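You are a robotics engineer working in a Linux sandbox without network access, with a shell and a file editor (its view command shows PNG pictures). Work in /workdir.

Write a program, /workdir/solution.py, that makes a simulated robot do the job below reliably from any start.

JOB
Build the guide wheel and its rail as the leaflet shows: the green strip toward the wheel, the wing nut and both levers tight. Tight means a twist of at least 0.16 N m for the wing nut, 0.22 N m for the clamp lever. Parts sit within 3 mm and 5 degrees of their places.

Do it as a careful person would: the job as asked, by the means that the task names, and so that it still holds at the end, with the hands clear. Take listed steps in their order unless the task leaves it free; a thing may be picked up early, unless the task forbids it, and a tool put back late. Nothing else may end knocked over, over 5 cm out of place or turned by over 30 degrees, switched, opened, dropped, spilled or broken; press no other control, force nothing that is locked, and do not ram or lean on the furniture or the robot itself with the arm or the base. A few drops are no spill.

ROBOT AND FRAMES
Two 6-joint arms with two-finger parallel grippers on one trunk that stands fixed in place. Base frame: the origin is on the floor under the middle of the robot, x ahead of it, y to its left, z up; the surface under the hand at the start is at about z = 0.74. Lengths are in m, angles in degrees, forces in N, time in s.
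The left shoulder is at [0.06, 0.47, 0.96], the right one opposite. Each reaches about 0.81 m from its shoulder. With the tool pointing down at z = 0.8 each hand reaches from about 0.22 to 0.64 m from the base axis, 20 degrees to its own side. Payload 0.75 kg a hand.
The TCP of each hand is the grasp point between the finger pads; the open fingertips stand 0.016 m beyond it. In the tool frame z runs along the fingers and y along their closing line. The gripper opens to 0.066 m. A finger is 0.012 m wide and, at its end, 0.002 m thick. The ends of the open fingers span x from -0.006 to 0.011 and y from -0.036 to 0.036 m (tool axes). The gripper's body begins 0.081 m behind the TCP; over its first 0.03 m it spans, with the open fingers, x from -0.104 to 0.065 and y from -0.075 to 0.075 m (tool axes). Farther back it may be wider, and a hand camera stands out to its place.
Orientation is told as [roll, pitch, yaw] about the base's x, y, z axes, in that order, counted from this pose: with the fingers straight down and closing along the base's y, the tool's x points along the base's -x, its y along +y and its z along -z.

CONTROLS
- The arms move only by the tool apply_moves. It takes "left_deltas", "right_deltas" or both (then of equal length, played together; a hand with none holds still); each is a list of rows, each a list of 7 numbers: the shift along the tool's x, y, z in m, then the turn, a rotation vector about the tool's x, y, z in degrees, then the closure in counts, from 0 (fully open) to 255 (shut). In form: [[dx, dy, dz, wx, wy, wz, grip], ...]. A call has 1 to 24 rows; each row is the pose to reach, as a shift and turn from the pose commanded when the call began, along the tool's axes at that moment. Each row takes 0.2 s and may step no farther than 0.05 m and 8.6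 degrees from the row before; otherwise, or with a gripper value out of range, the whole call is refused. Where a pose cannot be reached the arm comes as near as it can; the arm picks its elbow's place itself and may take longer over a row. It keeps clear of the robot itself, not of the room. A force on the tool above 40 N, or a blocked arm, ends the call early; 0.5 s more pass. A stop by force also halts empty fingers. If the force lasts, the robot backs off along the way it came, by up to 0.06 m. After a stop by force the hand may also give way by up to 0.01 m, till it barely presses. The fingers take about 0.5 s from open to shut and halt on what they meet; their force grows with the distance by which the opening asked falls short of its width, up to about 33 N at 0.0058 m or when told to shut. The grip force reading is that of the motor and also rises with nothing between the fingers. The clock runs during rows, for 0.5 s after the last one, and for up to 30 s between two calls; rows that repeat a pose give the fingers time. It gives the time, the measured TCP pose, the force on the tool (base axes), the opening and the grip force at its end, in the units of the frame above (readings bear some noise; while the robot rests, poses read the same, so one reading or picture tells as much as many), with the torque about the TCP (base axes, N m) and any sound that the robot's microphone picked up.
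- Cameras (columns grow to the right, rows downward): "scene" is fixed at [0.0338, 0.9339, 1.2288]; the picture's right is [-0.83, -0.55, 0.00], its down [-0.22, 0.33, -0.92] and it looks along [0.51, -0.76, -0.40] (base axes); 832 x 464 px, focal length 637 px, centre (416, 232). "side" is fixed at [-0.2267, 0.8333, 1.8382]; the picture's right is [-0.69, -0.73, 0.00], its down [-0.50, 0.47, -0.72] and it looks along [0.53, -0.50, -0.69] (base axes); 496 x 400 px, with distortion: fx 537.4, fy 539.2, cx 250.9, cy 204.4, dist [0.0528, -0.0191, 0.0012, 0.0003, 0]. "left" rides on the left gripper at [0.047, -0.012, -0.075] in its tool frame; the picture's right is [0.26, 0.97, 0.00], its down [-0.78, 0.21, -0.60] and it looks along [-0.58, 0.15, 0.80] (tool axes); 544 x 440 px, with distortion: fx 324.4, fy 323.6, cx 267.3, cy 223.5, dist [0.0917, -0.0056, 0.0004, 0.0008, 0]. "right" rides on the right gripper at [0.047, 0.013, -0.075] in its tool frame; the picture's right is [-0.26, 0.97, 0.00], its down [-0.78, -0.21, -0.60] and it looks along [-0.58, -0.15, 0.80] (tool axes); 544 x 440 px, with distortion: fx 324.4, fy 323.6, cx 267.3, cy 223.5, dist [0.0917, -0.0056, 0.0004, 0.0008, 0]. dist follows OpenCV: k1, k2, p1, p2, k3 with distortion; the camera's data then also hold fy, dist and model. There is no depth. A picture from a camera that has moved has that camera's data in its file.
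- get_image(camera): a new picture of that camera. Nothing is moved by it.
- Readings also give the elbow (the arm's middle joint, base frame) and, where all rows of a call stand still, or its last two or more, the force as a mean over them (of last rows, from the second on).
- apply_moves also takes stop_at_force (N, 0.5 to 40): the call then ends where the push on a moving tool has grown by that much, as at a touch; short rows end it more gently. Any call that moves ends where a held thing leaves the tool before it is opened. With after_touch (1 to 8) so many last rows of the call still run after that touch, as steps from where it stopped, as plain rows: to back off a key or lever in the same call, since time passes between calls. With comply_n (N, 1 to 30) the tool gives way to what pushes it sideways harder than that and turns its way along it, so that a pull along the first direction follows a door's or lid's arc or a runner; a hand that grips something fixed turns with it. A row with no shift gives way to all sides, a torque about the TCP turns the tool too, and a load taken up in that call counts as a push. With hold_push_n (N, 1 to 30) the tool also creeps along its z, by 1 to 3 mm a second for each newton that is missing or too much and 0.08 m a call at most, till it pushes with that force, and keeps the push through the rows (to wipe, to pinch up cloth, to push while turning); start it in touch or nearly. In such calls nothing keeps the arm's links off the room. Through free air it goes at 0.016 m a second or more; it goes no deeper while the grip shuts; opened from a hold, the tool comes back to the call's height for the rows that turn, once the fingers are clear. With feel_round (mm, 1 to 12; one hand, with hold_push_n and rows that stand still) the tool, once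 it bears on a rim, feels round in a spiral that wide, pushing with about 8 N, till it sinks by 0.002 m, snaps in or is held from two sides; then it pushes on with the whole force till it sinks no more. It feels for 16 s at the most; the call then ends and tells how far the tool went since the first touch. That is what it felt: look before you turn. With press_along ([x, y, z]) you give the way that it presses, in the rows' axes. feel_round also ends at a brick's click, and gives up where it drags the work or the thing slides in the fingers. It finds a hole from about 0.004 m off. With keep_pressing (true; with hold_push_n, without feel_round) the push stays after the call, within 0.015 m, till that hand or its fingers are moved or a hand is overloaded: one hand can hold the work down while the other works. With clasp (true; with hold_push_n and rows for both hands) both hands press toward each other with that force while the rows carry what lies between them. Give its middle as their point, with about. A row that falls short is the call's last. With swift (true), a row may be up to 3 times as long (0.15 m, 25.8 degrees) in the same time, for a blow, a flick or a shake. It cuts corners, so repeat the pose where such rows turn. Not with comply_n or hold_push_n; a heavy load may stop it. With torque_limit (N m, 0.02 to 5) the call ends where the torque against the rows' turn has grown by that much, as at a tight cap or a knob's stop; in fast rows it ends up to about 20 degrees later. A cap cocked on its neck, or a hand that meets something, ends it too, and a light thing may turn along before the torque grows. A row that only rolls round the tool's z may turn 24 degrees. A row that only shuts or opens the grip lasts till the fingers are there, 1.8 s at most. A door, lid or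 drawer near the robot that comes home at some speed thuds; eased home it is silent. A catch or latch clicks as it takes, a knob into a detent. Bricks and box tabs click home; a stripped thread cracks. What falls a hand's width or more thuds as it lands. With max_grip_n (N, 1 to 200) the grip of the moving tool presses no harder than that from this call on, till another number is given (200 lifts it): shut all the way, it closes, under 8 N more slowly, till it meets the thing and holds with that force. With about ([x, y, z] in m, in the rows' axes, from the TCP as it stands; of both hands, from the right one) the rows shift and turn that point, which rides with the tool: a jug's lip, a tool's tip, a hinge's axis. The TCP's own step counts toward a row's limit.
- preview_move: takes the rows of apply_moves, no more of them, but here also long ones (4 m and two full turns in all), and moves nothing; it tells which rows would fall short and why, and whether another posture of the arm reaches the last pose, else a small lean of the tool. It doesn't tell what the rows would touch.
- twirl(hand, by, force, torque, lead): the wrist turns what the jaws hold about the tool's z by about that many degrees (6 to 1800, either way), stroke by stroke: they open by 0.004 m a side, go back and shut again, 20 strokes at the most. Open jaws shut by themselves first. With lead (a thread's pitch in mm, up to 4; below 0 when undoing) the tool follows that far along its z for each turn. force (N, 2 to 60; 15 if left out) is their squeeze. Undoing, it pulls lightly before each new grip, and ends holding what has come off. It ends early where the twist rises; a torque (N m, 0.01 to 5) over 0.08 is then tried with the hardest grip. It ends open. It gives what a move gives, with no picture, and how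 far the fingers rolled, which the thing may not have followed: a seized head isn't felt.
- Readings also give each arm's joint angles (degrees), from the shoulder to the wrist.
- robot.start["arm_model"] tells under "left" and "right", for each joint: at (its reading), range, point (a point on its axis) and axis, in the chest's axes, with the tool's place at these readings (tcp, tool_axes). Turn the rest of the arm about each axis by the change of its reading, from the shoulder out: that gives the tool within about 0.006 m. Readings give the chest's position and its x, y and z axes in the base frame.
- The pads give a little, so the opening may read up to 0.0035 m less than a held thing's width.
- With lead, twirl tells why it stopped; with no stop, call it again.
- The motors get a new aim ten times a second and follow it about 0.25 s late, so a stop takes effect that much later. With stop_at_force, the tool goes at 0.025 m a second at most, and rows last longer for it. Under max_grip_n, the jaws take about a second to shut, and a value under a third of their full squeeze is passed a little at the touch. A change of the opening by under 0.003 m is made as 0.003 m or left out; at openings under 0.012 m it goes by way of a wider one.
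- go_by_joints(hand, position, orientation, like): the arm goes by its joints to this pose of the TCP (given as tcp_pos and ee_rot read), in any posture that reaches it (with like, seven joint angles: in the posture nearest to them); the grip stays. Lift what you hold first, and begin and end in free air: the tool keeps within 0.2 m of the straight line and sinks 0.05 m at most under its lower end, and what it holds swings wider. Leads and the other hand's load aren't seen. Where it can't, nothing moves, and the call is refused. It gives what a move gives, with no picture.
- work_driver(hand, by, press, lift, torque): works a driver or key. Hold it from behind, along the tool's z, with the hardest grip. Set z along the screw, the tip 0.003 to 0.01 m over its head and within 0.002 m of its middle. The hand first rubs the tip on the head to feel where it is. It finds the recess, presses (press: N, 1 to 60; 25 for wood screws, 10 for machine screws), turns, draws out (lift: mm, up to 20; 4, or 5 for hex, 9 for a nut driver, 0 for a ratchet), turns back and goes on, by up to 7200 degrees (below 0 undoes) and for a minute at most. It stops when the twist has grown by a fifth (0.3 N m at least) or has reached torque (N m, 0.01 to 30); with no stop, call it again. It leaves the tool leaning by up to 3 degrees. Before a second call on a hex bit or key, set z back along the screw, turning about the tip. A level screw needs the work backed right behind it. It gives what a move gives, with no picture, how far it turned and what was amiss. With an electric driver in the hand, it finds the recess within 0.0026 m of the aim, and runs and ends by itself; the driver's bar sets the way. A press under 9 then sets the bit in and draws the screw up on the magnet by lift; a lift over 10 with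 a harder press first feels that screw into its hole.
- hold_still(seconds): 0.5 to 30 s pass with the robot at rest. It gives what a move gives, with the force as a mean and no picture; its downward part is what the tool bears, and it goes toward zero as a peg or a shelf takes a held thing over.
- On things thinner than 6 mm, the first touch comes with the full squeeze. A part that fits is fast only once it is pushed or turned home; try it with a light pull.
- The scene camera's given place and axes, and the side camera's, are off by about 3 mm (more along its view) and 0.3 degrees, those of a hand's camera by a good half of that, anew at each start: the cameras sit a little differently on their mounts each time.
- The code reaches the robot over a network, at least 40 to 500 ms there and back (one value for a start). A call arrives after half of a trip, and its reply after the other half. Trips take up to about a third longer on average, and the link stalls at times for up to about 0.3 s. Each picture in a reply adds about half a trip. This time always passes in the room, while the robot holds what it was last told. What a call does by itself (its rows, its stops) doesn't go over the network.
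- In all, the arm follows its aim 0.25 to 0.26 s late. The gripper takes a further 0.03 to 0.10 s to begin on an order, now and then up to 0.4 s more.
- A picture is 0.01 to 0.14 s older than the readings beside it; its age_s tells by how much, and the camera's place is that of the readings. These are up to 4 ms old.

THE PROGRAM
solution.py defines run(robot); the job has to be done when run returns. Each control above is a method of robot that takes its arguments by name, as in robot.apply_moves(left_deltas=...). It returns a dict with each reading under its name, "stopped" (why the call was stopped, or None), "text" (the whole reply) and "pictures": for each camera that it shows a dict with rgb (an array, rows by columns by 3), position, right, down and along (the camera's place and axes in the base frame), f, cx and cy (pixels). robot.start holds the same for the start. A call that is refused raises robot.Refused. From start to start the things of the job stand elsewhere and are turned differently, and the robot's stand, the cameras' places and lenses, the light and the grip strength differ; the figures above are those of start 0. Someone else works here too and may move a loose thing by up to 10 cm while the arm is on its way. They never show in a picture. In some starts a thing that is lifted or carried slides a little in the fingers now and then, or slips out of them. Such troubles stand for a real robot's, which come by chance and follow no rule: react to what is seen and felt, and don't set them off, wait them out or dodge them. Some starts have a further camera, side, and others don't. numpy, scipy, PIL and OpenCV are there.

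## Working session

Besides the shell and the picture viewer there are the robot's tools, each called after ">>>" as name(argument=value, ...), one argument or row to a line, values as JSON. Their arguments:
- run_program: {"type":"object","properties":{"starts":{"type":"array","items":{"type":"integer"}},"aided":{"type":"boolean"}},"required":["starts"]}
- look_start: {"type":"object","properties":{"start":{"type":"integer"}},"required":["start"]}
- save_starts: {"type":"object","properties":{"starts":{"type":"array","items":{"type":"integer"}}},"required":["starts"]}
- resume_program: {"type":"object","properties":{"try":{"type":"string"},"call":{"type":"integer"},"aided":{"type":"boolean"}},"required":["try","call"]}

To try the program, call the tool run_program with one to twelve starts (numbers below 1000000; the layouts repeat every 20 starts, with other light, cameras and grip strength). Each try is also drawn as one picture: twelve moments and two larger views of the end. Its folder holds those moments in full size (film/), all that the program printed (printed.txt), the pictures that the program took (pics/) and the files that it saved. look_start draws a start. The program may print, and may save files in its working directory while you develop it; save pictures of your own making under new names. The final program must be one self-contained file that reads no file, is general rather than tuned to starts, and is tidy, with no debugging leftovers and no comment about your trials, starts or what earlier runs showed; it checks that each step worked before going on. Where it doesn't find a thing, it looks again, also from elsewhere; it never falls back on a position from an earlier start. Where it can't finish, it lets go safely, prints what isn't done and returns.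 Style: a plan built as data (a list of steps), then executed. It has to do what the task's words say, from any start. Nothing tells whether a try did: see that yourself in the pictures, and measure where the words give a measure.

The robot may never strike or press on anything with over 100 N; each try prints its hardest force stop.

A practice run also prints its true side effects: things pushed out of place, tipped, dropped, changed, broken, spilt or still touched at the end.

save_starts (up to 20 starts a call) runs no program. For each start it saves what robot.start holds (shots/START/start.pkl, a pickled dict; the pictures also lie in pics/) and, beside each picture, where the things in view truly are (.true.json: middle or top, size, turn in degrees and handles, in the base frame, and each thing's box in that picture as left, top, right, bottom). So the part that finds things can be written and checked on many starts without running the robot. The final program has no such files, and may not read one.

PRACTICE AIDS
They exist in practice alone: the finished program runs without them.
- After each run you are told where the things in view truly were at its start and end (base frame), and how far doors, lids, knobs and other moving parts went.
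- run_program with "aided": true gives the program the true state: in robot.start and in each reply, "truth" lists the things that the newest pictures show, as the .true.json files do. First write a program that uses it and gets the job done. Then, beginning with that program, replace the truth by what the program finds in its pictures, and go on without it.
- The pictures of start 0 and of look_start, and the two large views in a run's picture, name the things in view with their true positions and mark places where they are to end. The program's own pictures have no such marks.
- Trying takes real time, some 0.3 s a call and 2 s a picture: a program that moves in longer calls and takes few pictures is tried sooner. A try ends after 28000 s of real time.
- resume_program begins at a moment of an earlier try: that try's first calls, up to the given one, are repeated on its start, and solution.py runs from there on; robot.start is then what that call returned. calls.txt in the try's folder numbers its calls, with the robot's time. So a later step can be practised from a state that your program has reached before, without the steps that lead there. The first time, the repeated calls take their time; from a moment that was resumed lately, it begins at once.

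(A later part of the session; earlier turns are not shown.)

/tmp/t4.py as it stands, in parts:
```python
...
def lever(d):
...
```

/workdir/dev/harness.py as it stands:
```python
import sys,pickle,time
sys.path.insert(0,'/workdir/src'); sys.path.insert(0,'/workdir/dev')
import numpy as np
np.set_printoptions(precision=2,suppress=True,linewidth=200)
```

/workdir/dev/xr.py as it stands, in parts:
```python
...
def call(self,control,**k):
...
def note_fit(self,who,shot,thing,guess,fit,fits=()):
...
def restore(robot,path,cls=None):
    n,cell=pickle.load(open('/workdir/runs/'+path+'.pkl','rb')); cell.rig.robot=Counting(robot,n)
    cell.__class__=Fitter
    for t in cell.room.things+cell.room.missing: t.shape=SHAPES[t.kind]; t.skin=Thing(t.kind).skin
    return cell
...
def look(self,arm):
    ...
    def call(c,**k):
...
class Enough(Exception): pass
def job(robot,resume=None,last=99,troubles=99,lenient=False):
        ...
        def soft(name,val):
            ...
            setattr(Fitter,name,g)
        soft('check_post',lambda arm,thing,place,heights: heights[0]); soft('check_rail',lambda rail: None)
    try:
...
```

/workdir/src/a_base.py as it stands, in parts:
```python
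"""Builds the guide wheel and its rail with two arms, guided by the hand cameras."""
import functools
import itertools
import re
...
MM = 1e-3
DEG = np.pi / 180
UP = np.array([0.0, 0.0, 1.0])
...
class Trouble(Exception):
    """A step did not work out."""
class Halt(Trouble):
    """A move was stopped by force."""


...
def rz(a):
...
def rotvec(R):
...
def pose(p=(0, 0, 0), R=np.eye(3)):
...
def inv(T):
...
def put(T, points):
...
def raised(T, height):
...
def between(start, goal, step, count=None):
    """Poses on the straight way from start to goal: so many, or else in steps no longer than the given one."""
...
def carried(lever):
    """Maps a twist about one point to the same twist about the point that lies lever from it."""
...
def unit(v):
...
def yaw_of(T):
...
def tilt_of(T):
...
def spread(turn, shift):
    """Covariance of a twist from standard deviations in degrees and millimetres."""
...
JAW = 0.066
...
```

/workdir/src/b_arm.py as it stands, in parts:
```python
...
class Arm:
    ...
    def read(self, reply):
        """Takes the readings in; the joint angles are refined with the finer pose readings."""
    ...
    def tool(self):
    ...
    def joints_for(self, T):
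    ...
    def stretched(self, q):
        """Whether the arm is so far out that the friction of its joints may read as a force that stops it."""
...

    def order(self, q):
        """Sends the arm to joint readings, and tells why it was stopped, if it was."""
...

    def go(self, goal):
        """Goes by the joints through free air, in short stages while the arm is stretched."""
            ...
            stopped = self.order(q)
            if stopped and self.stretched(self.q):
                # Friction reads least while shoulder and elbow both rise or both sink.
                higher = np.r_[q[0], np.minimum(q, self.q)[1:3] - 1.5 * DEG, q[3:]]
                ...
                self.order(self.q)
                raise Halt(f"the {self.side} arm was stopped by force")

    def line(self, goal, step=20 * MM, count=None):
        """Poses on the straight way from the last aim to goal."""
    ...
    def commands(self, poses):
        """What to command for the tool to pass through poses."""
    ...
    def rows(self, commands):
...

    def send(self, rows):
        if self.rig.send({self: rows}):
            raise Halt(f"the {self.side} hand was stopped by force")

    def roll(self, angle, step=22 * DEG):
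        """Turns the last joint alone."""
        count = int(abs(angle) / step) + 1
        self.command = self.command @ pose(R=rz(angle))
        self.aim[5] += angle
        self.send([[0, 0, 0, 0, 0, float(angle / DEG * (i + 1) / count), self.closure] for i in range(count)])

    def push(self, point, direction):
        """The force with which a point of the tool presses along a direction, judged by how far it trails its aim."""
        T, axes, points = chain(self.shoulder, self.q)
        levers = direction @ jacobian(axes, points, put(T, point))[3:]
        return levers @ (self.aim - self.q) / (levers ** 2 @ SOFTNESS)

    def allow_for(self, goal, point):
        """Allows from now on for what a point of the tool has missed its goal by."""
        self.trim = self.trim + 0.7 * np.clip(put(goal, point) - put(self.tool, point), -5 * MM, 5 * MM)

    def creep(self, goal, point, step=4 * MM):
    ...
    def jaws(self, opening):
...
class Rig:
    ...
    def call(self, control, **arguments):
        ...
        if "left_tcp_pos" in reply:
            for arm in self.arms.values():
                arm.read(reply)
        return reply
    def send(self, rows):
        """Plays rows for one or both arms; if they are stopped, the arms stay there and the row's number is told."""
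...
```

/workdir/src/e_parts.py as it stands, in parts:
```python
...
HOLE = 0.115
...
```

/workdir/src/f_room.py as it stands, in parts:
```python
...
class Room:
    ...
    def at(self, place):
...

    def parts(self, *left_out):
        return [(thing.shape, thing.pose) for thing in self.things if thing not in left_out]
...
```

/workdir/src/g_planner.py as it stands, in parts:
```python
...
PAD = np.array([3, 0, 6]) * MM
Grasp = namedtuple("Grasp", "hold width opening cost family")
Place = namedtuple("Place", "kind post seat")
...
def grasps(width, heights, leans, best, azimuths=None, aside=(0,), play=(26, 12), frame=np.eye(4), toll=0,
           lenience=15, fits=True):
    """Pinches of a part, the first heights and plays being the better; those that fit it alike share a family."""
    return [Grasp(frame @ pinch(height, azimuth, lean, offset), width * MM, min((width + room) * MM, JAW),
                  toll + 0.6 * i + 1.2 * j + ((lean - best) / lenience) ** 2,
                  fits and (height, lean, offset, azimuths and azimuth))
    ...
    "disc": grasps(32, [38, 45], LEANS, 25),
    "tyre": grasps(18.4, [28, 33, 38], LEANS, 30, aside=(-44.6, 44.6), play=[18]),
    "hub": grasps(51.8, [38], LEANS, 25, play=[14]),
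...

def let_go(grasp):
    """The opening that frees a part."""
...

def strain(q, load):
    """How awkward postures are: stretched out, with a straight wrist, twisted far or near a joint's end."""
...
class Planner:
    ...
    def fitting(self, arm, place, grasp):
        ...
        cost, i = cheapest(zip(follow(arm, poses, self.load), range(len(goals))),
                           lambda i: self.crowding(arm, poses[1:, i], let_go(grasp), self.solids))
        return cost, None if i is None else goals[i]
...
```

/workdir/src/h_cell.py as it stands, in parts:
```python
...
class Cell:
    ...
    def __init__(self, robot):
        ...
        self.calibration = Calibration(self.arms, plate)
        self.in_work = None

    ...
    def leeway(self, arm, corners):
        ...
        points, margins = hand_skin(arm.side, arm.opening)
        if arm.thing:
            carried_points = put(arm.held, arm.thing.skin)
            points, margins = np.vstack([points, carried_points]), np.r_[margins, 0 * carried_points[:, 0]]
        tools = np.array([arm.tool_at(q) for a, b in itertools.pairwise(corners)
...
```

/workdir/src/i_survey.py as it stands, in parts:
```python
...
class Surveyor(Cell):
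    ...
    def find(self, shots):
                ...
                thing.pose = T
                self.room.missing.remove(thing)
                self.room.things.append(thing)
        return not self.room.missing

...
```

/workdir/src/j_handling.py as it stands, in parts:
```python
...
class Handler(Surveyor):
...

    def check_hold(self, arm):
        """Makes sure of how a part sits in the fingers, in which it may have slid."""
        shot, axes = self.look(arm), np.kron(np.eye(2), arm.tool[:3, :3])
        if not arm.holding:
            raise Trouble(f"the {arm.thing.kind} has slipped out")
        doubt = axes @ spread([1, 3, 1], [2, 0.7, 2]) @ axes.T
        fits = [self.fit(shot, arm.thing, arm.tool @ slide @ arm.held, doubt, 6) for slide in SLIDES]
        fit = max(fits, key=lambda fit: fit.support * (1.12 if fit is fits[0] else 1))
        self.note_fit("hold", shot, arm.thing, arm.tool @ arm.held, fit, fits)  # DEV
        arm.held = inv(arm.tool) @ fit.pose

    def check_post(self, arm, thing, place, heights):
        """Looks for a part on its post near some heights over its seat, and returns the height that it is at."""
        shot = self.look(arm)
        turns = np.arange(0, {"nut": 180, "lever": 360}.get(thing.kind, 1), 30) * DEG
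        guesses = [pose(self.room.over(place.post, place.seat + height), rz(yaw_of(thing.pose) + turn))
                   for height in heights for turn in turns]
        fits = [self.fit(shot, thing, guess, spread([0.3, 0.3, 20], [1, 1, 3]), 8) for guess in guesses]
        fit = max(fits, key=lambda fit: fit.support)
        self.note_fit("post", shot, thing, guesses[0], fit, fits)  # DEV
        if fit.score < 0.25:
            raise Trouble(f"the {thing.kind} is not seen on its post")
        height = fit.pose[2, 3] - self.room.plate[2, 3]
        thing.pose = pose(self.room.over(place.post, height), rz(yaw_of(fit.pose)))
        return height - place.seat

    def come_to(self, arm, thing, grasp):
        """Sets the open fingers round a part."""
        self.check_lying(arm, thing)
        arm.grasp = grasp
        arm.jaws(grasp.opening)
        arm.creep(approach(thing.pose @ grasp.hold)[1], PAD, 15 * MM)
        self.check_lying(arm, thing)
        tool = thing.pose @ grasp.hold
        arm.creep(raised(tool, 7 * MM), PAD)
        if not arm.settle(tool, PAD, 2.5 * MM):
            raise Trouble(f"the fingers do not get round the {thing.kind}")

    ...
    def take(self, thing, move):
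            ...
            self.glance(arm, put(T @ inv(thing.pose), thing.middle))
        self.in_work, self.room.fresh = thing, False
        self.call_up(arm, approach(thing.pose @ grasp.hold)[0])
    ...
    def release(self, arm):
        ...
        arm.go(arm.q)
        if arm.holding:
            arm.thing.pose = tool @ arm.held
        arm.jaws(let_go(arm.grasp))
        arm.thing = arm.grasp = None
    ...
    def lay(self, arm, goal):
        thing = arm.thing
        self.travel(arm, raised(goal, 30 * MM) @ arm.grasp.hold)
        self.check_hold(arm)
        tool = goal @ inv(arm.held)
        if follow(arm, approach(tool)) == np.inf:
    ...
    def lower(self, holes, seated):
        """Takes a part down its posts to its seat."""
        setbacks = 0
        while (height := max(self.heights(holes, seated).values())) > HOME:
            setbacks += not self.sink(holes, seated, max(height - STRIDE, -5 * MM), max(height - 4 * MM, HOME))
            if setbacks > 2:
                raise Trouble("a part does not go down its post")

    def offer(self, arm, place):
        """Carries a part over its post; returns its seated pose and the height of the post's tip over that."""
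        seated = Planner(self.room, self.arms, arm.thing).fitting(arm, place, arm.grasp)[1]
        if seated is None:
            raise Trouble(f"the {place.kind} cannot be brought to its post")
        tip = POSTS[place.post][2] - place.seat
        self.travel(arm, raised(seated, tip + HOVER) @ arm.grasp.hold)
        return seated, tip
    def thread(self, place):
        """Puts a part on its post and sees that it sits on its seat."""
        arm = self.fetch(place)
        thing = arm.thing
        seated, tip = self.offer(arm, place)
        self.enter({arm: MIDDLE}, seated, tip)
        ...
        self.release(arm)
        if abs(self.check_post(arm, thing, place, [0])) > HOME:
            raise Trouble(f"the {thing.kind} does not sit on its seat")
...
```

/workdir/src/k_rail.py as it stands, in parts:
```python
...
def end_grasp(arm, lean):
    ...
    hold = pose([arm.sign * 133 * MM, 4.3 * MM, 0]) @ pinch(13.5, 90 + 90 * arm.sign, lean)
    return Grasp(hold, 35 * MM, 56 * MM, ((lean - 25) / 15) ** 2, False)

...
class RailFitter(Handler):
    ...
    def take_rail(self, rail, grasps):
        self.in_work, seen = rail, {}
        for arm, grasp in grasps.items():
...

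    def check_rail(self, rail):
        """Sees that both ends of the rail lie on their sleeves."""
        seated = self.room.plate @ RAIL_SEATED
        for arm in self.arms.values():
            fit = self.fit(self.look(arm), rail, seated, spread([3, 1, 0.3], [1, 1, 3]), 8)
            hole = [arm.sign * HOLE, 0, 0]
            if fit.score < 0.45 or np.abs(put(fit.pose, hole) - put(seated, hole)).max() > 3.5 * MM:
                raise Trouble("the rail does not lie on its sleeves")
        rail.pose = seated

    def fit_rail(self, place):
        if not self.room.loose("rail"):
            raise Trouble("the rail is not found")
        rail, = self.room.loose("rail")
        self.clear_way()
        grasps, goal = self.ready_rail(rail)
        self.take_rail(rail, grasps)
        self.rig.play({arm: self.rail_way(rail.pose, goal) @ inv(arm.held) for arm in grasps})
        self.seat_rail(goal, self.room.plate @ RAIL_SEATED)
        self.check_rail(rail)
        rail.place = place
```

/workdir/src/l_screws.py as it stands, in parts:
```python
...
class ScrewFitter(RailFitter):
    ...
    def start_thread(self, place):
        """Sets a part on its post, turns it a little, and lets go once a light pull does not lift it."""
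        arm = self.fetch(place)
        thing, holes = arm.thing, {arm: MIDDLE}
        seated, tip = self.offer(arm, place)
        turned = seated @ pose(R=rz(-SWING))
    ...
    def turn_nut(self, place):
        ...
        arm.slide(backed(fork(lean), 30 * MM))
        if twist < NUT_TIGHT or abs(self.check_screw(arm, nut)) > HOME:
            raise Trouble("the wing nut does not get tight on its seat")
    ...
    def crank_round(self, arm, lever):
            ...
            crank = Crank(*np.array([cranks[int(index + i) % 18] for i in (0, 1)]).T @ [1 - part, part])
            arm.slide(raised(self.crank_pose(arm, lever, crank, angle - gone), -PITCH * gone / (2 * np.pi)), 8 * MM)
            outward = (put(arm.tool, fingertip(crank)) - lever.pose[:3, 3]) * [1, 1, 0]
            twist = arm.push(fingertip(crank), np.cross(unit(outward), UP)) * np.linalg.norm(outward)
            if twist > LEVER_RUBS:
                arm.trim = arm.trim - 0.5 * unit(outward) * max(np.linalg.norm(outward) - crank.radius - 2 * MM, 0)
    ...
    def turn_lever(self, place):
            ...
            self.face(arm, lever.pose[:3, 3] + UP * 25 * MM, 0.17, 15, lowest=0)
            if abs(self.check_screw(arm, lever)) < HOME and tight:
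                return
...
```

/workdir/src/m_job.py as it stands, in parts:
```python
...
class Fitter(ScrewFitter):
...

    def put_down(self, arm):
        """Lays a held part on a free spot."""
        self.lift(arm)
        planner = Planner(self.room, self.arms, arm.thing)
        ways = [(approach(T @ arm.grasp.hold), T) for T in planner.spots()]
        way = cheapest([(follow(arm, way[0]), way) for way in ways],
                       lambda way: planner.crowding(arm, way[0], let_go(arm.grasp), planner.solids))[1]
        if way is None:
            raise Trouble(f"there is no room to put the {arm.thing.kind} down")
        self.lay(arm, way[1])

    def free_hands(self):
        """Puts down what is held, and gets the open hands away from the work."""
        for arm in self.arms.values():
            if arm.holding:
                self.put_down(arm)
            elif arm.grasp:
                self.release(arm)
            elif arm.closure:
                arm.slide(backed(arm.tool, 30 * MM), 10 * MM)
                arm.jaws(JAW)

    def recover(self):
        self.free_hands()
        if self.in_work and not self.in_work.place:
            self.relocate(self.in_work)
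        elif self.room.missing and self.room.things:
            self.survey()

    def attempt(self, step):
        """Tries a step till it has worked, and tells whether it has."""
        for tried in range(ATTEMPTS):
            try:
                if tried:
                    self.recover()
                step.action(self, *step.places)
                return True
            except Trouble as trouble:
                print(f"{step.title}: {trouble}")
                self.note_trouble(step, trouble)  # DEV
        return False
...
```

```bash
cd /workdir; python3 - <<'E'
def edit(path, pairs):
    s=open(path).read()
    for old,new in pairs:
        if isinstance(old,tuple):
            a=s.index(old[0]); b=s.index(old[1],a) if old[1] else len(s); s=s[:a]+new+s[b:]
        else:
            assert s.count(old)==1,(path,old,s.count(old)); s=s.replace(old,new)
    open(path,'w').write(s)
open('dev/ed.py','w').write('''def edit(path, pairs):
    path='/workdir/src/'+path if '/' not in path else path
    s=open(path).read()
    for old,new in pairs:
        if isinstance(old,tuple):
            a=s.index(old[0]); b=s.index(old[1],a) if old[1] else len(s); s=s[:a]+new+s[b:]
        else:
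            assert s.count(old)==1,(path,old,s.count(old)); s=s.replace(old,new)
    open(path,'w').write(s)
''')
edit('src/a_base.py',[('"""A move was stopped by force."""','"""A move was stopped."""')])
edit('src/b_arm.py',[
('''            if stopped and self.stretched(self.q):
''','''            if stopped and self.misled(stopped):
'''),
('raise Halt(f"the {self.side} arm was stopped by force")','raise Halt(stopped)'),
('''    def order(self, q):''','''    def misled(self, stopped):
        return "force on the tool" in stopped and self.stretched(self.q)

    def order(self, q):'''),
(('    def send(self, rows):\n        if self.rig.send','    def roll(self'),'''    def send(self, rows):
        self.rig.send({self: rows})

'''),
(('    def send(self, rows):\n        """Plays rows',None),'''    def send(self, rows):
        """Plays rows for one or both arms; if they are stopped, the arms stay where they have got to."""
        if stopped := self.call("apply_moves", **{arm.side + "_deltas": rows[arm] for arm in rows})["stopped"]:
            for arm in rows:
                arm.order(arm.q)
            raise Halt(stopped)

    def play(self, paths):
        """Takes the tools of one or both arms through equally many poses."""
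        done = 0
        while done < max(map(len, paths.values())):
            try:
                self.send({arm: arm.rows(arm.commands(path[done:done + 24])) for arm, path in paths.items()})
                done += 24
            except Halt as halt:
                if not any(arm.misled(str(halt)) for arm in paths):
                    raise
                done += int((re.findall(r"row (\\d+)", str(halt)) or [1])[0])
                for arm, path in paths.items():
                    arm.go(arm.joints_for(path[:done][-1]))
''')])
edit('src/g_planner.py',[
('''grasps(18.4, [28, 33, 38], LEANS, 30, aside=(-44.6, 44.6), play=[18]),''','''grasps(18.4, [30, 33], LEANS, 35, aside=(-44.6, 44.6), play=[18], toll=-2, slack=6),'''),
('Grasp = namedtuple("Grasp", "hold width opening cost family")','Grasp = namedtuple("Grasp", "hold width opening loose cost family")'),
('''           lenience=15, fits=True):''','''           lenience=15, slack=12, fits=True):'''),
('''min((width + room) * MM, JAW),
                  toll + 0.6 * i + 1.2 * j + ((lean - best) / lenience) ** 2,''','''min((width + room) * MM, JAW),
                  (width + min(slack, 9 if room < 20 else 12)) * MM, toll + 0.6 * i + 1.2 * j + ((lean - best) / lenience) ** 2,'''),
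(('def let_go(grasp):','def strain'),''),
('let_go(grasp), self.solids','grasp.loose, self.solids')])
s=open('src/g_planner.py').read()
s=s.replace('lenience=15, slack=12, fits','lenience=15, slack=10, fits').replace('(width + min(slack, 9 if room < 20 else 12)) * MM','(width + slack) * MM')
open('src/g_planner.py','w').write(s)
edit('src/h_cell.py',[('self.in_work = None','self.in_work = self.bound_for = None')])
edit('src/j_handling.py',[
(('    def check_hold(self','    def come_to'),'''    def check_hold(self, arm):
        """Makes sure of how a part sits in the fingers, in which it may have slid."""
        shot, thing = self.look(arm), arm.thing
        if not arm.holding:
            raise Trouble(f"the {thing.kind} has slipped out")
        axes = carried(put(arm.tool @ arm.held, MIDDLE) - put(arm.tool, PAD)) @ np.kron(np.eye(2), arm.tool[:3, :3])
        doubt = axes @ spread([1.5, 3, 1.5], [2, 0.7, 2]) @ axes.T
        fits = [self.fit(shot, thing, arm.tool @ slide @ arm.held, doubt, 6) for slide in SLIDES]
        fit = max(fits, key=lambda fit: fit.support * (1.12 if fit is fits[0] else 1))
        self.note_fit("hold", shot, arm.thing, arm.tool @ arm.held, fit, fits)  # DEV
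        if fit.score < 0.28:
            raise Trouble(f"the {thing.kind} is not seen well in the fingers")
        arm.held = inv(arm.tool) @ fit.pose
        slide = arm.held @ arm.grasp.hold
        if np.linalg.norm(rotvec(slide[:3, :3])) > 16 * DEG or np.linalg.norm(put(slide, PAD) - PAD) > 9 * MM:
            raise Trouble(f"the {thing.kind} has slid too far in the fingers")

    def check_post(self, arm, thing, place, heights):
        """Looks for a part on its post near some heights over its seat, and returns how far it is from being seated."""
        shot = self.look(arm)
        turns = np.arange(0, {"nut": 180, "lever": 360}.get(thing.kind, 1), 30) * DEG
        guesses = [pose(self.room.over(place.post, place.seat + height), rz(yaw_of(thing.pose) + turn))
                   for height in heights for turn in turns]
        doubt = spread([3, 3, 20], [3, 3, 3]) if thing.kind == "tyre" else spread([0.3, 0.3, 20], [1, 1, 3])
        fits = [self.fit(shot, thing, guess, doubt, 8) for guess in guesses]
        fit = max(fits, key=lambda fit: fit.support)
        self.note_fit("post", shot, thing, guesses[0], fit, fits)  # DEV
        if fit.score < 0.3:
            raise Trouble(f"the {thing.kind} is not seen on its post")
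        off = fit.pose[:3, 3] - self.room.over(place.post, place.seat)
        if thing.kind == "tyre":
            thing.pose = fit.pose
            return max(abs(off[2]) + 0.035 * tilt_of(fit.pose), 0.8 * np.hypot(*off[:2]))
        thing.pose = pose(self.room.over(place.post, place.seat + off[2]), rz(yaw_of(fit.pose)))
        return abs(off[2])

'''),
('self.in_work, self.room.fresh = thing, False','self.in_work, self.bound_for, self.room.fresh = thing, None, False'),
('''        if arm.holding:
            arm.thing.pose = tool @ arm.held
        arm.jaws(let_go(arm.grasp))''','''        if arm.thing:
            arm.thing.pose = tool @ arm.held
        arm.jaws(arm.grasp.loose)'''),
('''        thing = arm.thing
        self.travel(arm, raised(goal, 30 * MM) @ arm.grasp.hold)
        self.check_hold(arm)
''','''        thing, self.bound_for = arm.thing, None
        self.travel(arm, raised(goal, 30 * MM) @ arm.grasp.hold)
        with contextlib.suppress(Trouble):
            self.check_hold(arm)
'''),
(('        setbacks = 0\n','    def offer'),'''        setbacks = 0
        while (height := max(self.heights(holes, seated).values())) > HOME:
            if not self.sink(holes, seated, max(height - STRIDE, -5 * MM), max(height - 6 * MM, HOME)):
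                setbacks += 1
                if setbacks > 4:
                    raise Trouble("a part does not go down its post")
                self.bring(holes, raised(seated, max(self.heights(holes, seated).values()) + 4 * MM))
                self.check_holds(holes)

'''),
('''        tip = POSTS[place.post][2] - place.seat
''','''        tip, self.bound_for = POSTS[place.post][2] - place.seat, place
'''),
('''        if abs(self.check_post(arm, thing, place, [0])) > HOME:''','''        if self.check_post(arm, thing, place, [0]) > HOME:'''),
('''        """Puts a part on its post and sees that it sits on its seat."""
''','''        """Puts a part on its post and sees that it sits on its seat."""
        if self.room.at(place):
            return
''')])
edit('src/a_base.py',[('import functools\n','import contextlib\nimport functools\n')])
edit('src/k_rail.py',[
('56 * MM, ((lean - 25) / 15) ** 2, False)','56 * MM, 45 * MM, ((lean - 25) / 15) ** 2, "end")'),
('self.in_work, seen = rail, {}','self.in_work, self.bound_for, seen = rail, None, {}'),
(('    def check_rail(self, rail):',None),'''    def check_rail(self, rail):
        """Sees that both ends of the rail lie on their sleeves."""
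        seated = self.room.plate @ RAIL_SEATED
        for arm in self.arms.values():
            fit = self.fit(self.look(arm), rail, seated, spread([3, 1, 0.3], [1, 1, 3]), 8)
            hole = [arm.sign * HOLE, 0, 0]
            if fit.score < 0.4 or np.abs(put(fit.pose, hole) - put(seated, hole)).max() > 3.5 * MM:
                raise Trouble("the rail does not lie on its sleeves")
        rail.pose = seated

    def fit_rail(self, place):
        if self.room.at(place):
            return
        if not self.room.loose("rail"):
            raise Trouble("the rail is not found")
        rail, = self.room.loose("rail")
        self.clear_way()
        grasps, goal = self.ready_rail(rail)
        self.trail = np.array([rail.pose, *self.rail_way(rail.pose, goal)])
        self.take_rail(rail, grasps)
        self.rig.play({arm: self.trail[1:] @ inv(arm.held) for arm in grasps})
        self.bound_for = place
        self.seat_rail(goal, self.room.plate @ RAIL_SEATED)
        self.check_rail(rail)
        rail.place = place

    def take_rail_back(self, arms):
        """Lays the rail down where it was taken, going back the way that it came."""
        now, self.bound_for = arms[0].tool @ arms[0].held, None
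        trail = self.trail[np.linalg.norm(self.trail[:, :3, 3] - now[:3, 3], axis=1).argmin()::-1]
        way = np.array([T for a, b in itertools.pairwise([now, *trail]) for T in between(a, b, 13 * MM)])
        self.rig.play({arm: way @ inv(arm.held) for arm in arms})
        for arm in arms:
            self.release(arm)
''')])
edit('src/l_screws.py',[
('''does not lift it."""
''','''does not lift it."""
        if self.room.at(place):
            return
'''),
('if twist < NUT_TIGHT or abs(self.check_screw(arm, nut)) > HOME:','if twist < NUT_TIGHT or self.check_screw(arm, nut) > HOME:'),
('if abs(self.check_screw(arm, lever)) < HOME and tight:','if self.check_screw(arm, lever) < HOME and tight:'),
('''            arm.slide(raised(self.crank_pose(arm, lever, crank, angle - gone), -PITCH * gone / (2 * np.pi)), 8 * MM)
            outward = (put(arm.tool, fingertip(crank)) - lever.pose[:3, 3]) * [1, 1, 0]
            twist = arm.push(fingertip(crank), np.cross(unit(outward), UP)) * np.linalg.norm(outward)
''','''            goal = raised(self.crank_pose(arm, lever, crank, angle - gone), -PITCH * gone / (2 * np.pi))
            try:
                arm.send(arm.rows(arm.commands(arm.line(goal, 8 * MM))))
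            except Halt:
                twist = LEVER_TIGHT
            outward = (put(arm.tool, fingertip(crank)) - lever.pose[:3, 3]) * [1, 1, 0]
            if twist < LEVER_TIGHT:
                twist = arm.push(fingertip(crank), np.cross(unit(outward), UP)) * np.linalg.norm(outward)
''')])
edit('src/m_job.py',[
(('    def put_down','    def attempt'),'''    def put_down(self, arm):
        """Lays a held part on a free spot, or else where it was taken."""
        self.lift(arm)
        planner = Planner(self.room, self.arms, arm.thing)
        ways = [(approach(T @ arm.grasp.hold), T) for T in planner.spots()]
        way = cheapest([(follow(arm, way[0], arm.load), way) for way in ways],
                       lambda way: planner.crowding(arm, way[0], arm.grasp.loose, planner.solids))[1]
        self.lay(arm, way[1] if way else arm.thing.pose)

    def free_hands(self):
        """Gets the empty hands away from the work, and puts down what is held."""
        for arm in self.arms.values():
            if arm.grasp and not arm.holding:
                self.release(arm)
            elif arm.closure and not arm.grasp:
                arm.slide(backed(arm.tool, 30 * MM), 10 * MM)
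                arm.jaws(JAW)
        holders = [arm for arm in self.arms.values() if arm.holding]
        if holders and holders[0].grasp.family == "end":
            self.take_rail_back(holders)
        elif holders:
            self.put_down(holders[0])

    def find_on_post(self, thing, place):
        """Looks for a part that was let go of at its place; it counts as fitted if it is seen on its seat."""
        if thing.kind == "rail":
            for arm in self.arms.values():
                self.park(arm)
                self.face(arm, self.room.over(arm.side, LEVER_SEAT), 0.2, 20, lowest=0)
                self.check_rail(thing, [arm])
        else:
            arm = self.nearest_arm(self.room.over(place.post, 0))
            tip = POSTS[place.post][2] - place.seat
            self.face(arm, self.room.over(place.post, place.seat + 20 * MM), 0.22, 20, lowest=0)
            off = self.check_post(arm, thing, place, [tip - 5 * MM] if thing.kind in THREADED else np.arange(0, tip, 5 * MM))
            if off > HOME and thing.kind not in THREADED:
                return self.room.gain(thing)
        self.room.gain(thing)
        thing.place = place

    def recover(self):
        """Frees the hands, and finds out where the part in work has got to."""
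        self.free_hands()
        thing = self.in_work
        if thing and not thing.place:
            self.room.lose(thing)
            if self.bound_for:
                with contextlib.suppress(Trouble):
                    return self.find_on_post(thing, self.bound_for)
            self.relocate(thing)
        elif self.room.missing and self.room.things:
            self.survey()

'''),
('except Trouble as trouble:','except (Trouble, ValueError) as trouble:')])
edit('src/k_rail.py',[('''    def check_rail(self, rail):
        """Sees that both ends of the rail lie on their sleeves."""''','''    def check_rail(self, rail, arms):
        """Sees that the ends of the rail lie on their sleeves."""'''),
('''        for arm in self.arms.values():
            fit = self.fit(self.look(arm), rail, seated''','''        for arm in arms:
            fit = self.fit(self.look(arm), rail, seated'''),('self.check_rail(rail)\n','self.check_rail(rail, grasps)\n')])
edit('src/f_room.py',[('''    def parts(self''','''    def gain(self, thing):
        self.missing.remove(thing)
        self.things.append(thing)

    def parts(self''')])
edit('src/i_survey.py',[('''                self.room.missing.remove(thing)
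                self.room.things.append(thing)
''','''                self.room.gain(thing)
''')])
edit('dev/xr.py',[("soft('check_rail',lambda rail: None)","soft('check_rail',lambda *a: None)"),
("    cell.__class__=Fitter\n","    cell.__class__=Fitter; cell.__dict__.setdefault('bound_for',None)\n")])
E
grep -n "let_go" src/*.py; cd dev; (timeout 560 python3 pt.py 0 3 8 9 > /tmp/pa.txt 2>&1 & timeout 560 python3 pt.py 12 15 18 19 > /tmp/pb.txt 2>&1; wait); cat /tmp/pa.txt /tmp/pb.txt
```

```text
0 bus 0.6 r35 | dis 0.5 l29 | tyr -0.9 l35 | hub 0.1 l25 | bea 1.0 r35 | spa 0.7 l19 | nut 0.4 l19 | | sle 2.6 r19 sle>(-15,-12) sle 0.0 l25 | sle 1.2 r40 | r10 rai>(-14,0) roll 8 | lev 5.3 r18 lev>(-12,-8) lev 2.2 l35 crank r46 d10 | lev 4.2 r35 crank r43 d10 | 61s
3 bus 0.6 r29 | dis 1.6 l40 | tyr -0.7 l40 | hub 0.2 r29 | bea 0.2 r25 | spa 1.1 l35 | nut 1.0 l29 | | sle 0.3 l25 | sle 0.5 r25 | r29 rai>(-14,0) roll 0 | lev 5.1 r8 lev>(-15,8) lev 1.9 l35 crank r43 d10 | lev 2.6 r35 crank r46 d10 | 81s
8 bus 0.6 r29 | dis 7.1 l54 | tyr 3.2 l50 | hub 2.8 l19 hub>(-12,20) hub 0.0 r25 | bea 0.6 r25 | spa 0.3 r25 | nut 3.1 l14 nut>(-15,16) nut 0.2 r19 | r24 lev>(-4,-48) | sle 8.6 r25 sle>(-15,16) sle 6.1 l50 | sle 0.4 r25 | r10 rai>(-14,0) roll 19 | lev 6.1 r8 lev>(-12,8) lev 3.1 l40 crank r40 d-5 | lev 1.9 r35 crank r43 d10 | 87s
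9 bus 0.6 r29 | dis 0.5 l25 | tyr -0.7 l35 | hub 0.1 l19 | bea 0.2 r19 | spa 0.8 l19 | nut 1.0 l14 | r2 lev>(-4,-36) | sle 2.9 r25 sle>(-12,-4) sle 0.2 l25 | sle 0.5 r25 | r10 rai>(-14,0) roll 0 | lev 4.8 r6 lev>(-15,8) lev 1.8 l35 crank r46 d10 | lev 2.1 r35 crank r46 d10 | 87s
12 bus 0.4 r29 | dis 0.5 l25 | tyr -0.4 l35 | hub 0.5 l25 | bea 0.5 r19 | spa 0.6 l19 | nut 0.3 l19 | | sle 2.6 r19 sle>(-12,-8) sle 0.0 l25 | sle 0.1 r29 | r10 rai>(-14,0) roll 0 | lev 5.5 r8 lev>(-12,-20) lev 2.5 l35 crank r46 d10 | lev 5.0 r6 lev>(-12,-42) lev 1.8 r35 crank r46 d10 | 96s
15 bus 0.5 r29 | dis 0.4 l19 | tyr -0.6 l35 | hub 0.2 l19 | bea 0.1 r25 | spa 0.3 l25 | nut 3.9 l10 nut>(-12,-8) nut 0.2 l19 | r39 lev>(-12,-42) | sle 0.1 l19 | sle 0.4 r25 | r10 rai>(-14,0) roll 0 | lev 4.6 r20 lev>(-12,4) lev 1.5 l35 crank r46 d10 | lev 4.8 r8 lev>(-15,-30) lev 1.7 r35 crank r43 d10 | 89s
18 bus 0.4 r29 | dis 0.5 l29 | tyr -0.8 l35 | hub 0.0 l25 | bea 0.3 l29 | spa 0.3 l19 | nut 0.5 l19 | r44 lev>(5,-24) r8 lev>(-4,-42) | sle 0.0 l25 | sle 0.2 r29 | r10 rai>(-14,0) roll 0 | lev 4.7 r5 lev>(-15,8) lev 1.8 l35 crank r43 d10 | lev 1.8 r35 crank r43 d10 | 69s
19 bus 0.6 r29 | dis 3.2 l45 | tyr -0.9 l40 | hub 1.2 l40 | bea 0.5 r19 | spa 0.7 r29 | nut 2.6 l40 | | sle 4.3 r19 sle>(-12,-4) sle 1.6 l40 | sle 0.2 r19 | r10 rai>(-14,0) roll 10 | lev 8.0 r6 lev>(-15,8) lev 4.9 l40 crank r43 d7 | lev 14.7 r50 lev>(-4,-36) lev 1.9 r35 crank r46 d10 | 57s
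```

```bash
cd /workdir; ls; wc -l src/*.py; cat solution.py; cat dev/xr.py
```

```text
dev
out
pics
runs
shots
solution.py
src
start0
  183 src/a_base.py
  235 src/b_arm.py
  204 src/c_vision.py
  130 src/d_calibration.py
   35 src/e_parts.py
  118 src/f_room.py
  201 src/g_planner.py
   73 src/h_cell.py
  167 src/i_survey.py
  238 src/j_handling.py
  151 src/k_rail.py
  138 src/l_screws.py
  110 src/m_job.py
 1983 total
import sys; sys.path.insert(0,'/workdir/dev')
from xr import *
def run(robot): job(robot,troubles=2,lenient=True)
"dev wrapper round the real classes"
from harness import *
import importlib,glob,os,json
TOP=sorted(os.path.basename(f)[:-3] for f in glob.glob('/workdir/src/?_*.py'))[-1]
M=importlib.import_module(TOP); globals().update({k:v for k,v in vars(M).items() if not k.startswith('__')})
from viz import draw,sheet,save
from xp import Counting,truth,layout,viewpoint,VIEWS
from xq import tguess
PICS=[]; LOG=[]; JOINTS=[0]
def log(*a): LOG.append(' '.join(map(str,a)))
def rep(arm,tag,goal=None):
    r=arm.rig.robot.last; h=arm.side; T=arm.tool; goal=arm.tool_at(arm.aim) if goal is None else goal
    log('%-10s'%tag,h[0],'n%d t%.0f'%(arm.rig.robot.n,r['clock']),'tcp',(T[:3,3]*1e3).round(1),'err',(twist_to(goal,T)[3:]*1e3).round(1),(twist_to(goal,T)[:3]/DEG).round(1),'F',r[h+'_force'],'T',r[h+'_torque'],'w',r[h+'_grip_width'],'STOP '+r['stopped'][:90] if r['stopped'] else '',*sounds(r))
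_call=Rig.call
def call(self,control,**k):
    who=sys._getframe(1); names=[]
    while who and len(names)<8: names.append(who.f_code.co_name); who=who.f_back
    tag=next((n for n in names if n not in('play','slide','send','creep','go','bring','order','call')),'')
    r=_call(self,control,**k)
    if control=='go_by_joints':
        a=self.arms[k['hand']]; log('go',tag,a.side[0],'n%d'%self.robot.n,(a.q/DEG).round(),np.round(k['position'],3),'|F| %.0f'%np.linalg.norm(a.force),'STOP '+r['stopped'][:90] if r['stopped'] else '',*sounds(r))
    elif control=='apply_moves' and 'feel_round' not in k:
        for a in self.arms.values():
            if a.side+'_deltas' in k:
                rep(a,tag)
                if a.thing: LOG[-1]+=' part %s'%((a.tool@a.held)[:3,3]*1e3-[0,0,740]).round(1)
    elif control!='get_image' and sounds(r): log('SOUND',control,*sounds(r))
    return r
Rig.call=call
def sounds(r): return ['SOUND '+l[:100] for l in r['text'].split('\n') if 'sound' in l or 'heard' in l]
def note_fit(self,who,shot,thing,guess,fit,fits=()):
    tw=twist_to(guess,fit.pose); im=draw(shot,[(thing.shape,fit.pose)],1)
    cv2.putText(im,'%d %s %s %.2f/%d'%(len(PICS),who,thing.kind,fit.score,fit.count),(4,16),0,.6,(255,255,0),2); PICS.append(im)
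    log('   see',len(PICS)-1,'s%d'%(len(SHOTS)-1),who,thing.kind,'%.2f/%d'%(fit.score,fit.count),(tw[:3]/DEG).round(1),(tw[3:]*1e3).round(1),'sd',(np.sqrt(np.diag(fit.covariance))[3:]*1e3).round(2),'at',(fit.pose[:3,3]*1e3).round(1),'yaw %.0f'%(yaw_of(fit.pose)/DEG),
        *(['#%d of'%fits.index(fit),np.round([f.support for f in fits]).astype(int)] if len(fits)>1 and fit is not fits[0] else []))
Cell.note_fit=note_fit
_fit=Surveyor.fit
def fit_(self,shot,thing,guess,*a,**k):
    f=_fit(self,shot,thing,guess,*a,**k); who=sys._getframe(1).f_code.co_name
    if who.startswith('check_') and who not in('check_hold','check_post'): note_fit(self,who[6:],shot,thing,guess,f)
    return f
Surveyor.fit=fit_
Cell.note_find=lambda self,thing,m,s,T: log('   find',thing.kind,'%.2f*%.2f'%(m,s),(T[:3,3]*1e3).round(),'yaw %.0f'%(yaw_of(T)/DEG))
def note_glance(self,shots,strange):
    log('   glance s%d'%(len(SHOTS)-1),len(shots),'%.2f'%cv2.blur(strange,(5,5)).max())
Cell.note_glance=note_glance
Cell.note_plan=lambda self,p,c,m: log('PLAN',p.kind,p.post,'%.1f'%c,m and (m.arm.side,m.grasp.family,round(m.grasp.width*1e3),m.goal is not None and (m.goal[:3,3]*1e3).round()))
def note_trouble(self,step,t):
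    import traceback
    log('TROUBLE n%d'%self.rig.robot.n,step.title,t,'<',*['%s:%d'%(f.name,f.lineno) for f in traceback.extract_tb(t.__traceback__)[::-1][:5]])
Cell.note_trouble=note_trouble
def dump(cols=5):
    open('log.txt','w').write('\n'.join(LOG)+'\n')
    pickle.dump(PICS,open('pics.pkl','wb'))
def checkpoint(cell,name):
    rig=cell.rig; r=rig.robot; rig.call('hold_still',seconds=.5); rig.robot=None
    pickle.dump((r.n,cell),open(name+'.pkl','wb')); rig.robot=r; log('checkpoint',name,r.n)
def restore(robot,path,cls=None):
    n,cell=pickle.load(open('/workdir/runs/'+path+'.pkl','rb')); cell.rig.robot=Counting(robot,n)
    cell.__class__=Fitter; cell.__dict__.setdefault('bound_for',None)
    for t in cell.room.things+cell.room.missing: t.shape=SHAPES[t.kind]; t.skin=Thing(t.kind).skin
    return cell
def cheat(cell):
    for k,ts in truth(layout()).items():
        for t in ts:
            if k in SHAPES: cell.room.things.append(Thing(k,tguess(cell.calibration,t)))
SHOTS=[]
_look=Cell.look
def look(self,arm):
    sh=_look(self,arm); who=[sys._getframe(i).f_code.co_name for i in (1,2,3,4)]
    SHOTS.append(dict(n=self.rig.robot.n,who=who,side=arm.side,q=arm.q.copy(),opening=arm.opening,camera=sh.camera,tool=arm.tool,lens=(sh.focal,sh.centre,sh.lens),png=cv2.imencode('.png',sh.rgb)[1],
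        thing=arm.thing and arm.thing.kind,work=self.in_work and self.in_work.kind,leaflet=self.room.leaflet,held=None if arm.held is None else arm.held.copy(),plate=self.room.plate.copy(),things=[(t.kind,t.pose.copy(),bool(t.place)) for t in self.room.things]))
    return sh
Cell.look=look
def unshot(d):
    f,c,l=d['lens']; sh=Shot(dict(rgb=cv2.imdecode(d['png'],1),f=f[0],fy=f[1],cx=c[0],cy=c[1],dist=l),d['camera']); sh.hide_fingers(d['tool'],d['opening']); sh.d=d; return sh
def shots_of(run): return pickle.load(open('/workdir/runs/'+run+'/shots.pkl','rb'))
_dump=dump
def dump():
    open('log.txt','w').write('\n'.join(LOG)+'\n'); pickle.dump([cv2.imencode('.jpg',p)[1] for p in PICS],open('pics.pkl','wb')); pickle.dump(SHOTS,open('shots.pkl','wb'))

_feel=Arm.feel_round
def feel(self):
    b=self.tool@self.held; _call=self.rig.call; out=[]
    def call(c,**k):
        r=_call(c,**k)
        if 'feel_round' in k: out.append((r['stopped'],((self.tool@self.held)[:3,3]-b[:3,3])*1e3))
        return r
    self.rig.call=call
    try: _feel(self)
    finally: del self.rig.call
    log('FEEL',self.side,out[0][1].round(1),(out[0][0] or '')[30:90],'then',((self.tool@self.held)[:3,3]-b[:3,3])*1e3)
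Arm.feel_round=feel

def note(self,arm,lever,crank,angle,outward,twist):
    LOG.pop(); az=bearing(arm,lever.pose[:3,3]); tip=put(arm.tool,fingertip(crank))
    log('crank n%d aim %4.0f at %4.0f r %.0f/%.0f lean %.0f d %.0f z %.1f twist %.2f'%(arm.rig.robot.n,wrap(angle-az)/DEG,wrap(np.arctan2(outward[1],outward[0])-az)/DEG,np.linalg.norm(outward)*1e3,crank.radius*1e3,crank.lean/DEG,crank.depth*1e3,(tip[2]-lever.pose[2,3]-HANDLE_HEIGHT)*1e3,twist),arm.force)
Fitter.note=note
_cp=Calibration.check_plate
def cp(self,arm,shot,others=()):
    f=_cp(self,arm,shot,others); log('   plate',arm.side,'%.2f/%d'%(f.score,f.count),(self.plate[:3,3]*1e3).round(1),'%.2f'%(yaw_of(self.plate)/DEG)); return f
Calibration.check_plate=cp

class Enough(Exception): pass
def job(robot,resume=None,last=99,troubles=99,lenient=False):
    "whole plan with a checkpoint after each step; resume='RUN/sNN' goes on after that step"
    import traceback
    count=[0]
    def nt(self,step,t):
        note_trouble(self,step,t); count[0]+=1
        if count[0]>=troubles: raise Enough()
    Cell.note_trouble=nt
    if lenient:
        def soft(name,val):
            f=getattr(Fitter,name)
            def g(self,*a):
                try: return f(self,*a)
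                except Trouble as t: log('LENIENT',t); return val(*a)
            setattr(Fitter,name,g)
        soft('check_post',lambda arm,thing,place,heights: heights[0]); soft('check_rail',lambda *a: None)
    try:
        cell=restore(robot,resume) if resume else Fitter(Counting(robot)); t0=time.time()
        for i,step in enumerate(PLAN):
            if resume and i<=int(resume[-2:]) or i>last: continue
            log('STEP',i,step.title,'cpu %.0f'%time.process_time())
            if not cell.attempt(step): cell.attempt(PLAN[-1]); print('NOT DONE from',i,step.title); break
            checkpoint(cell,'s%02d'%i)
        else: print('done')
    except Enough: print('enough at step',i)
    except Exception: print(traceback.format_exc()[-900:]); log(traceback.format_exc())
    finally: dump()
```

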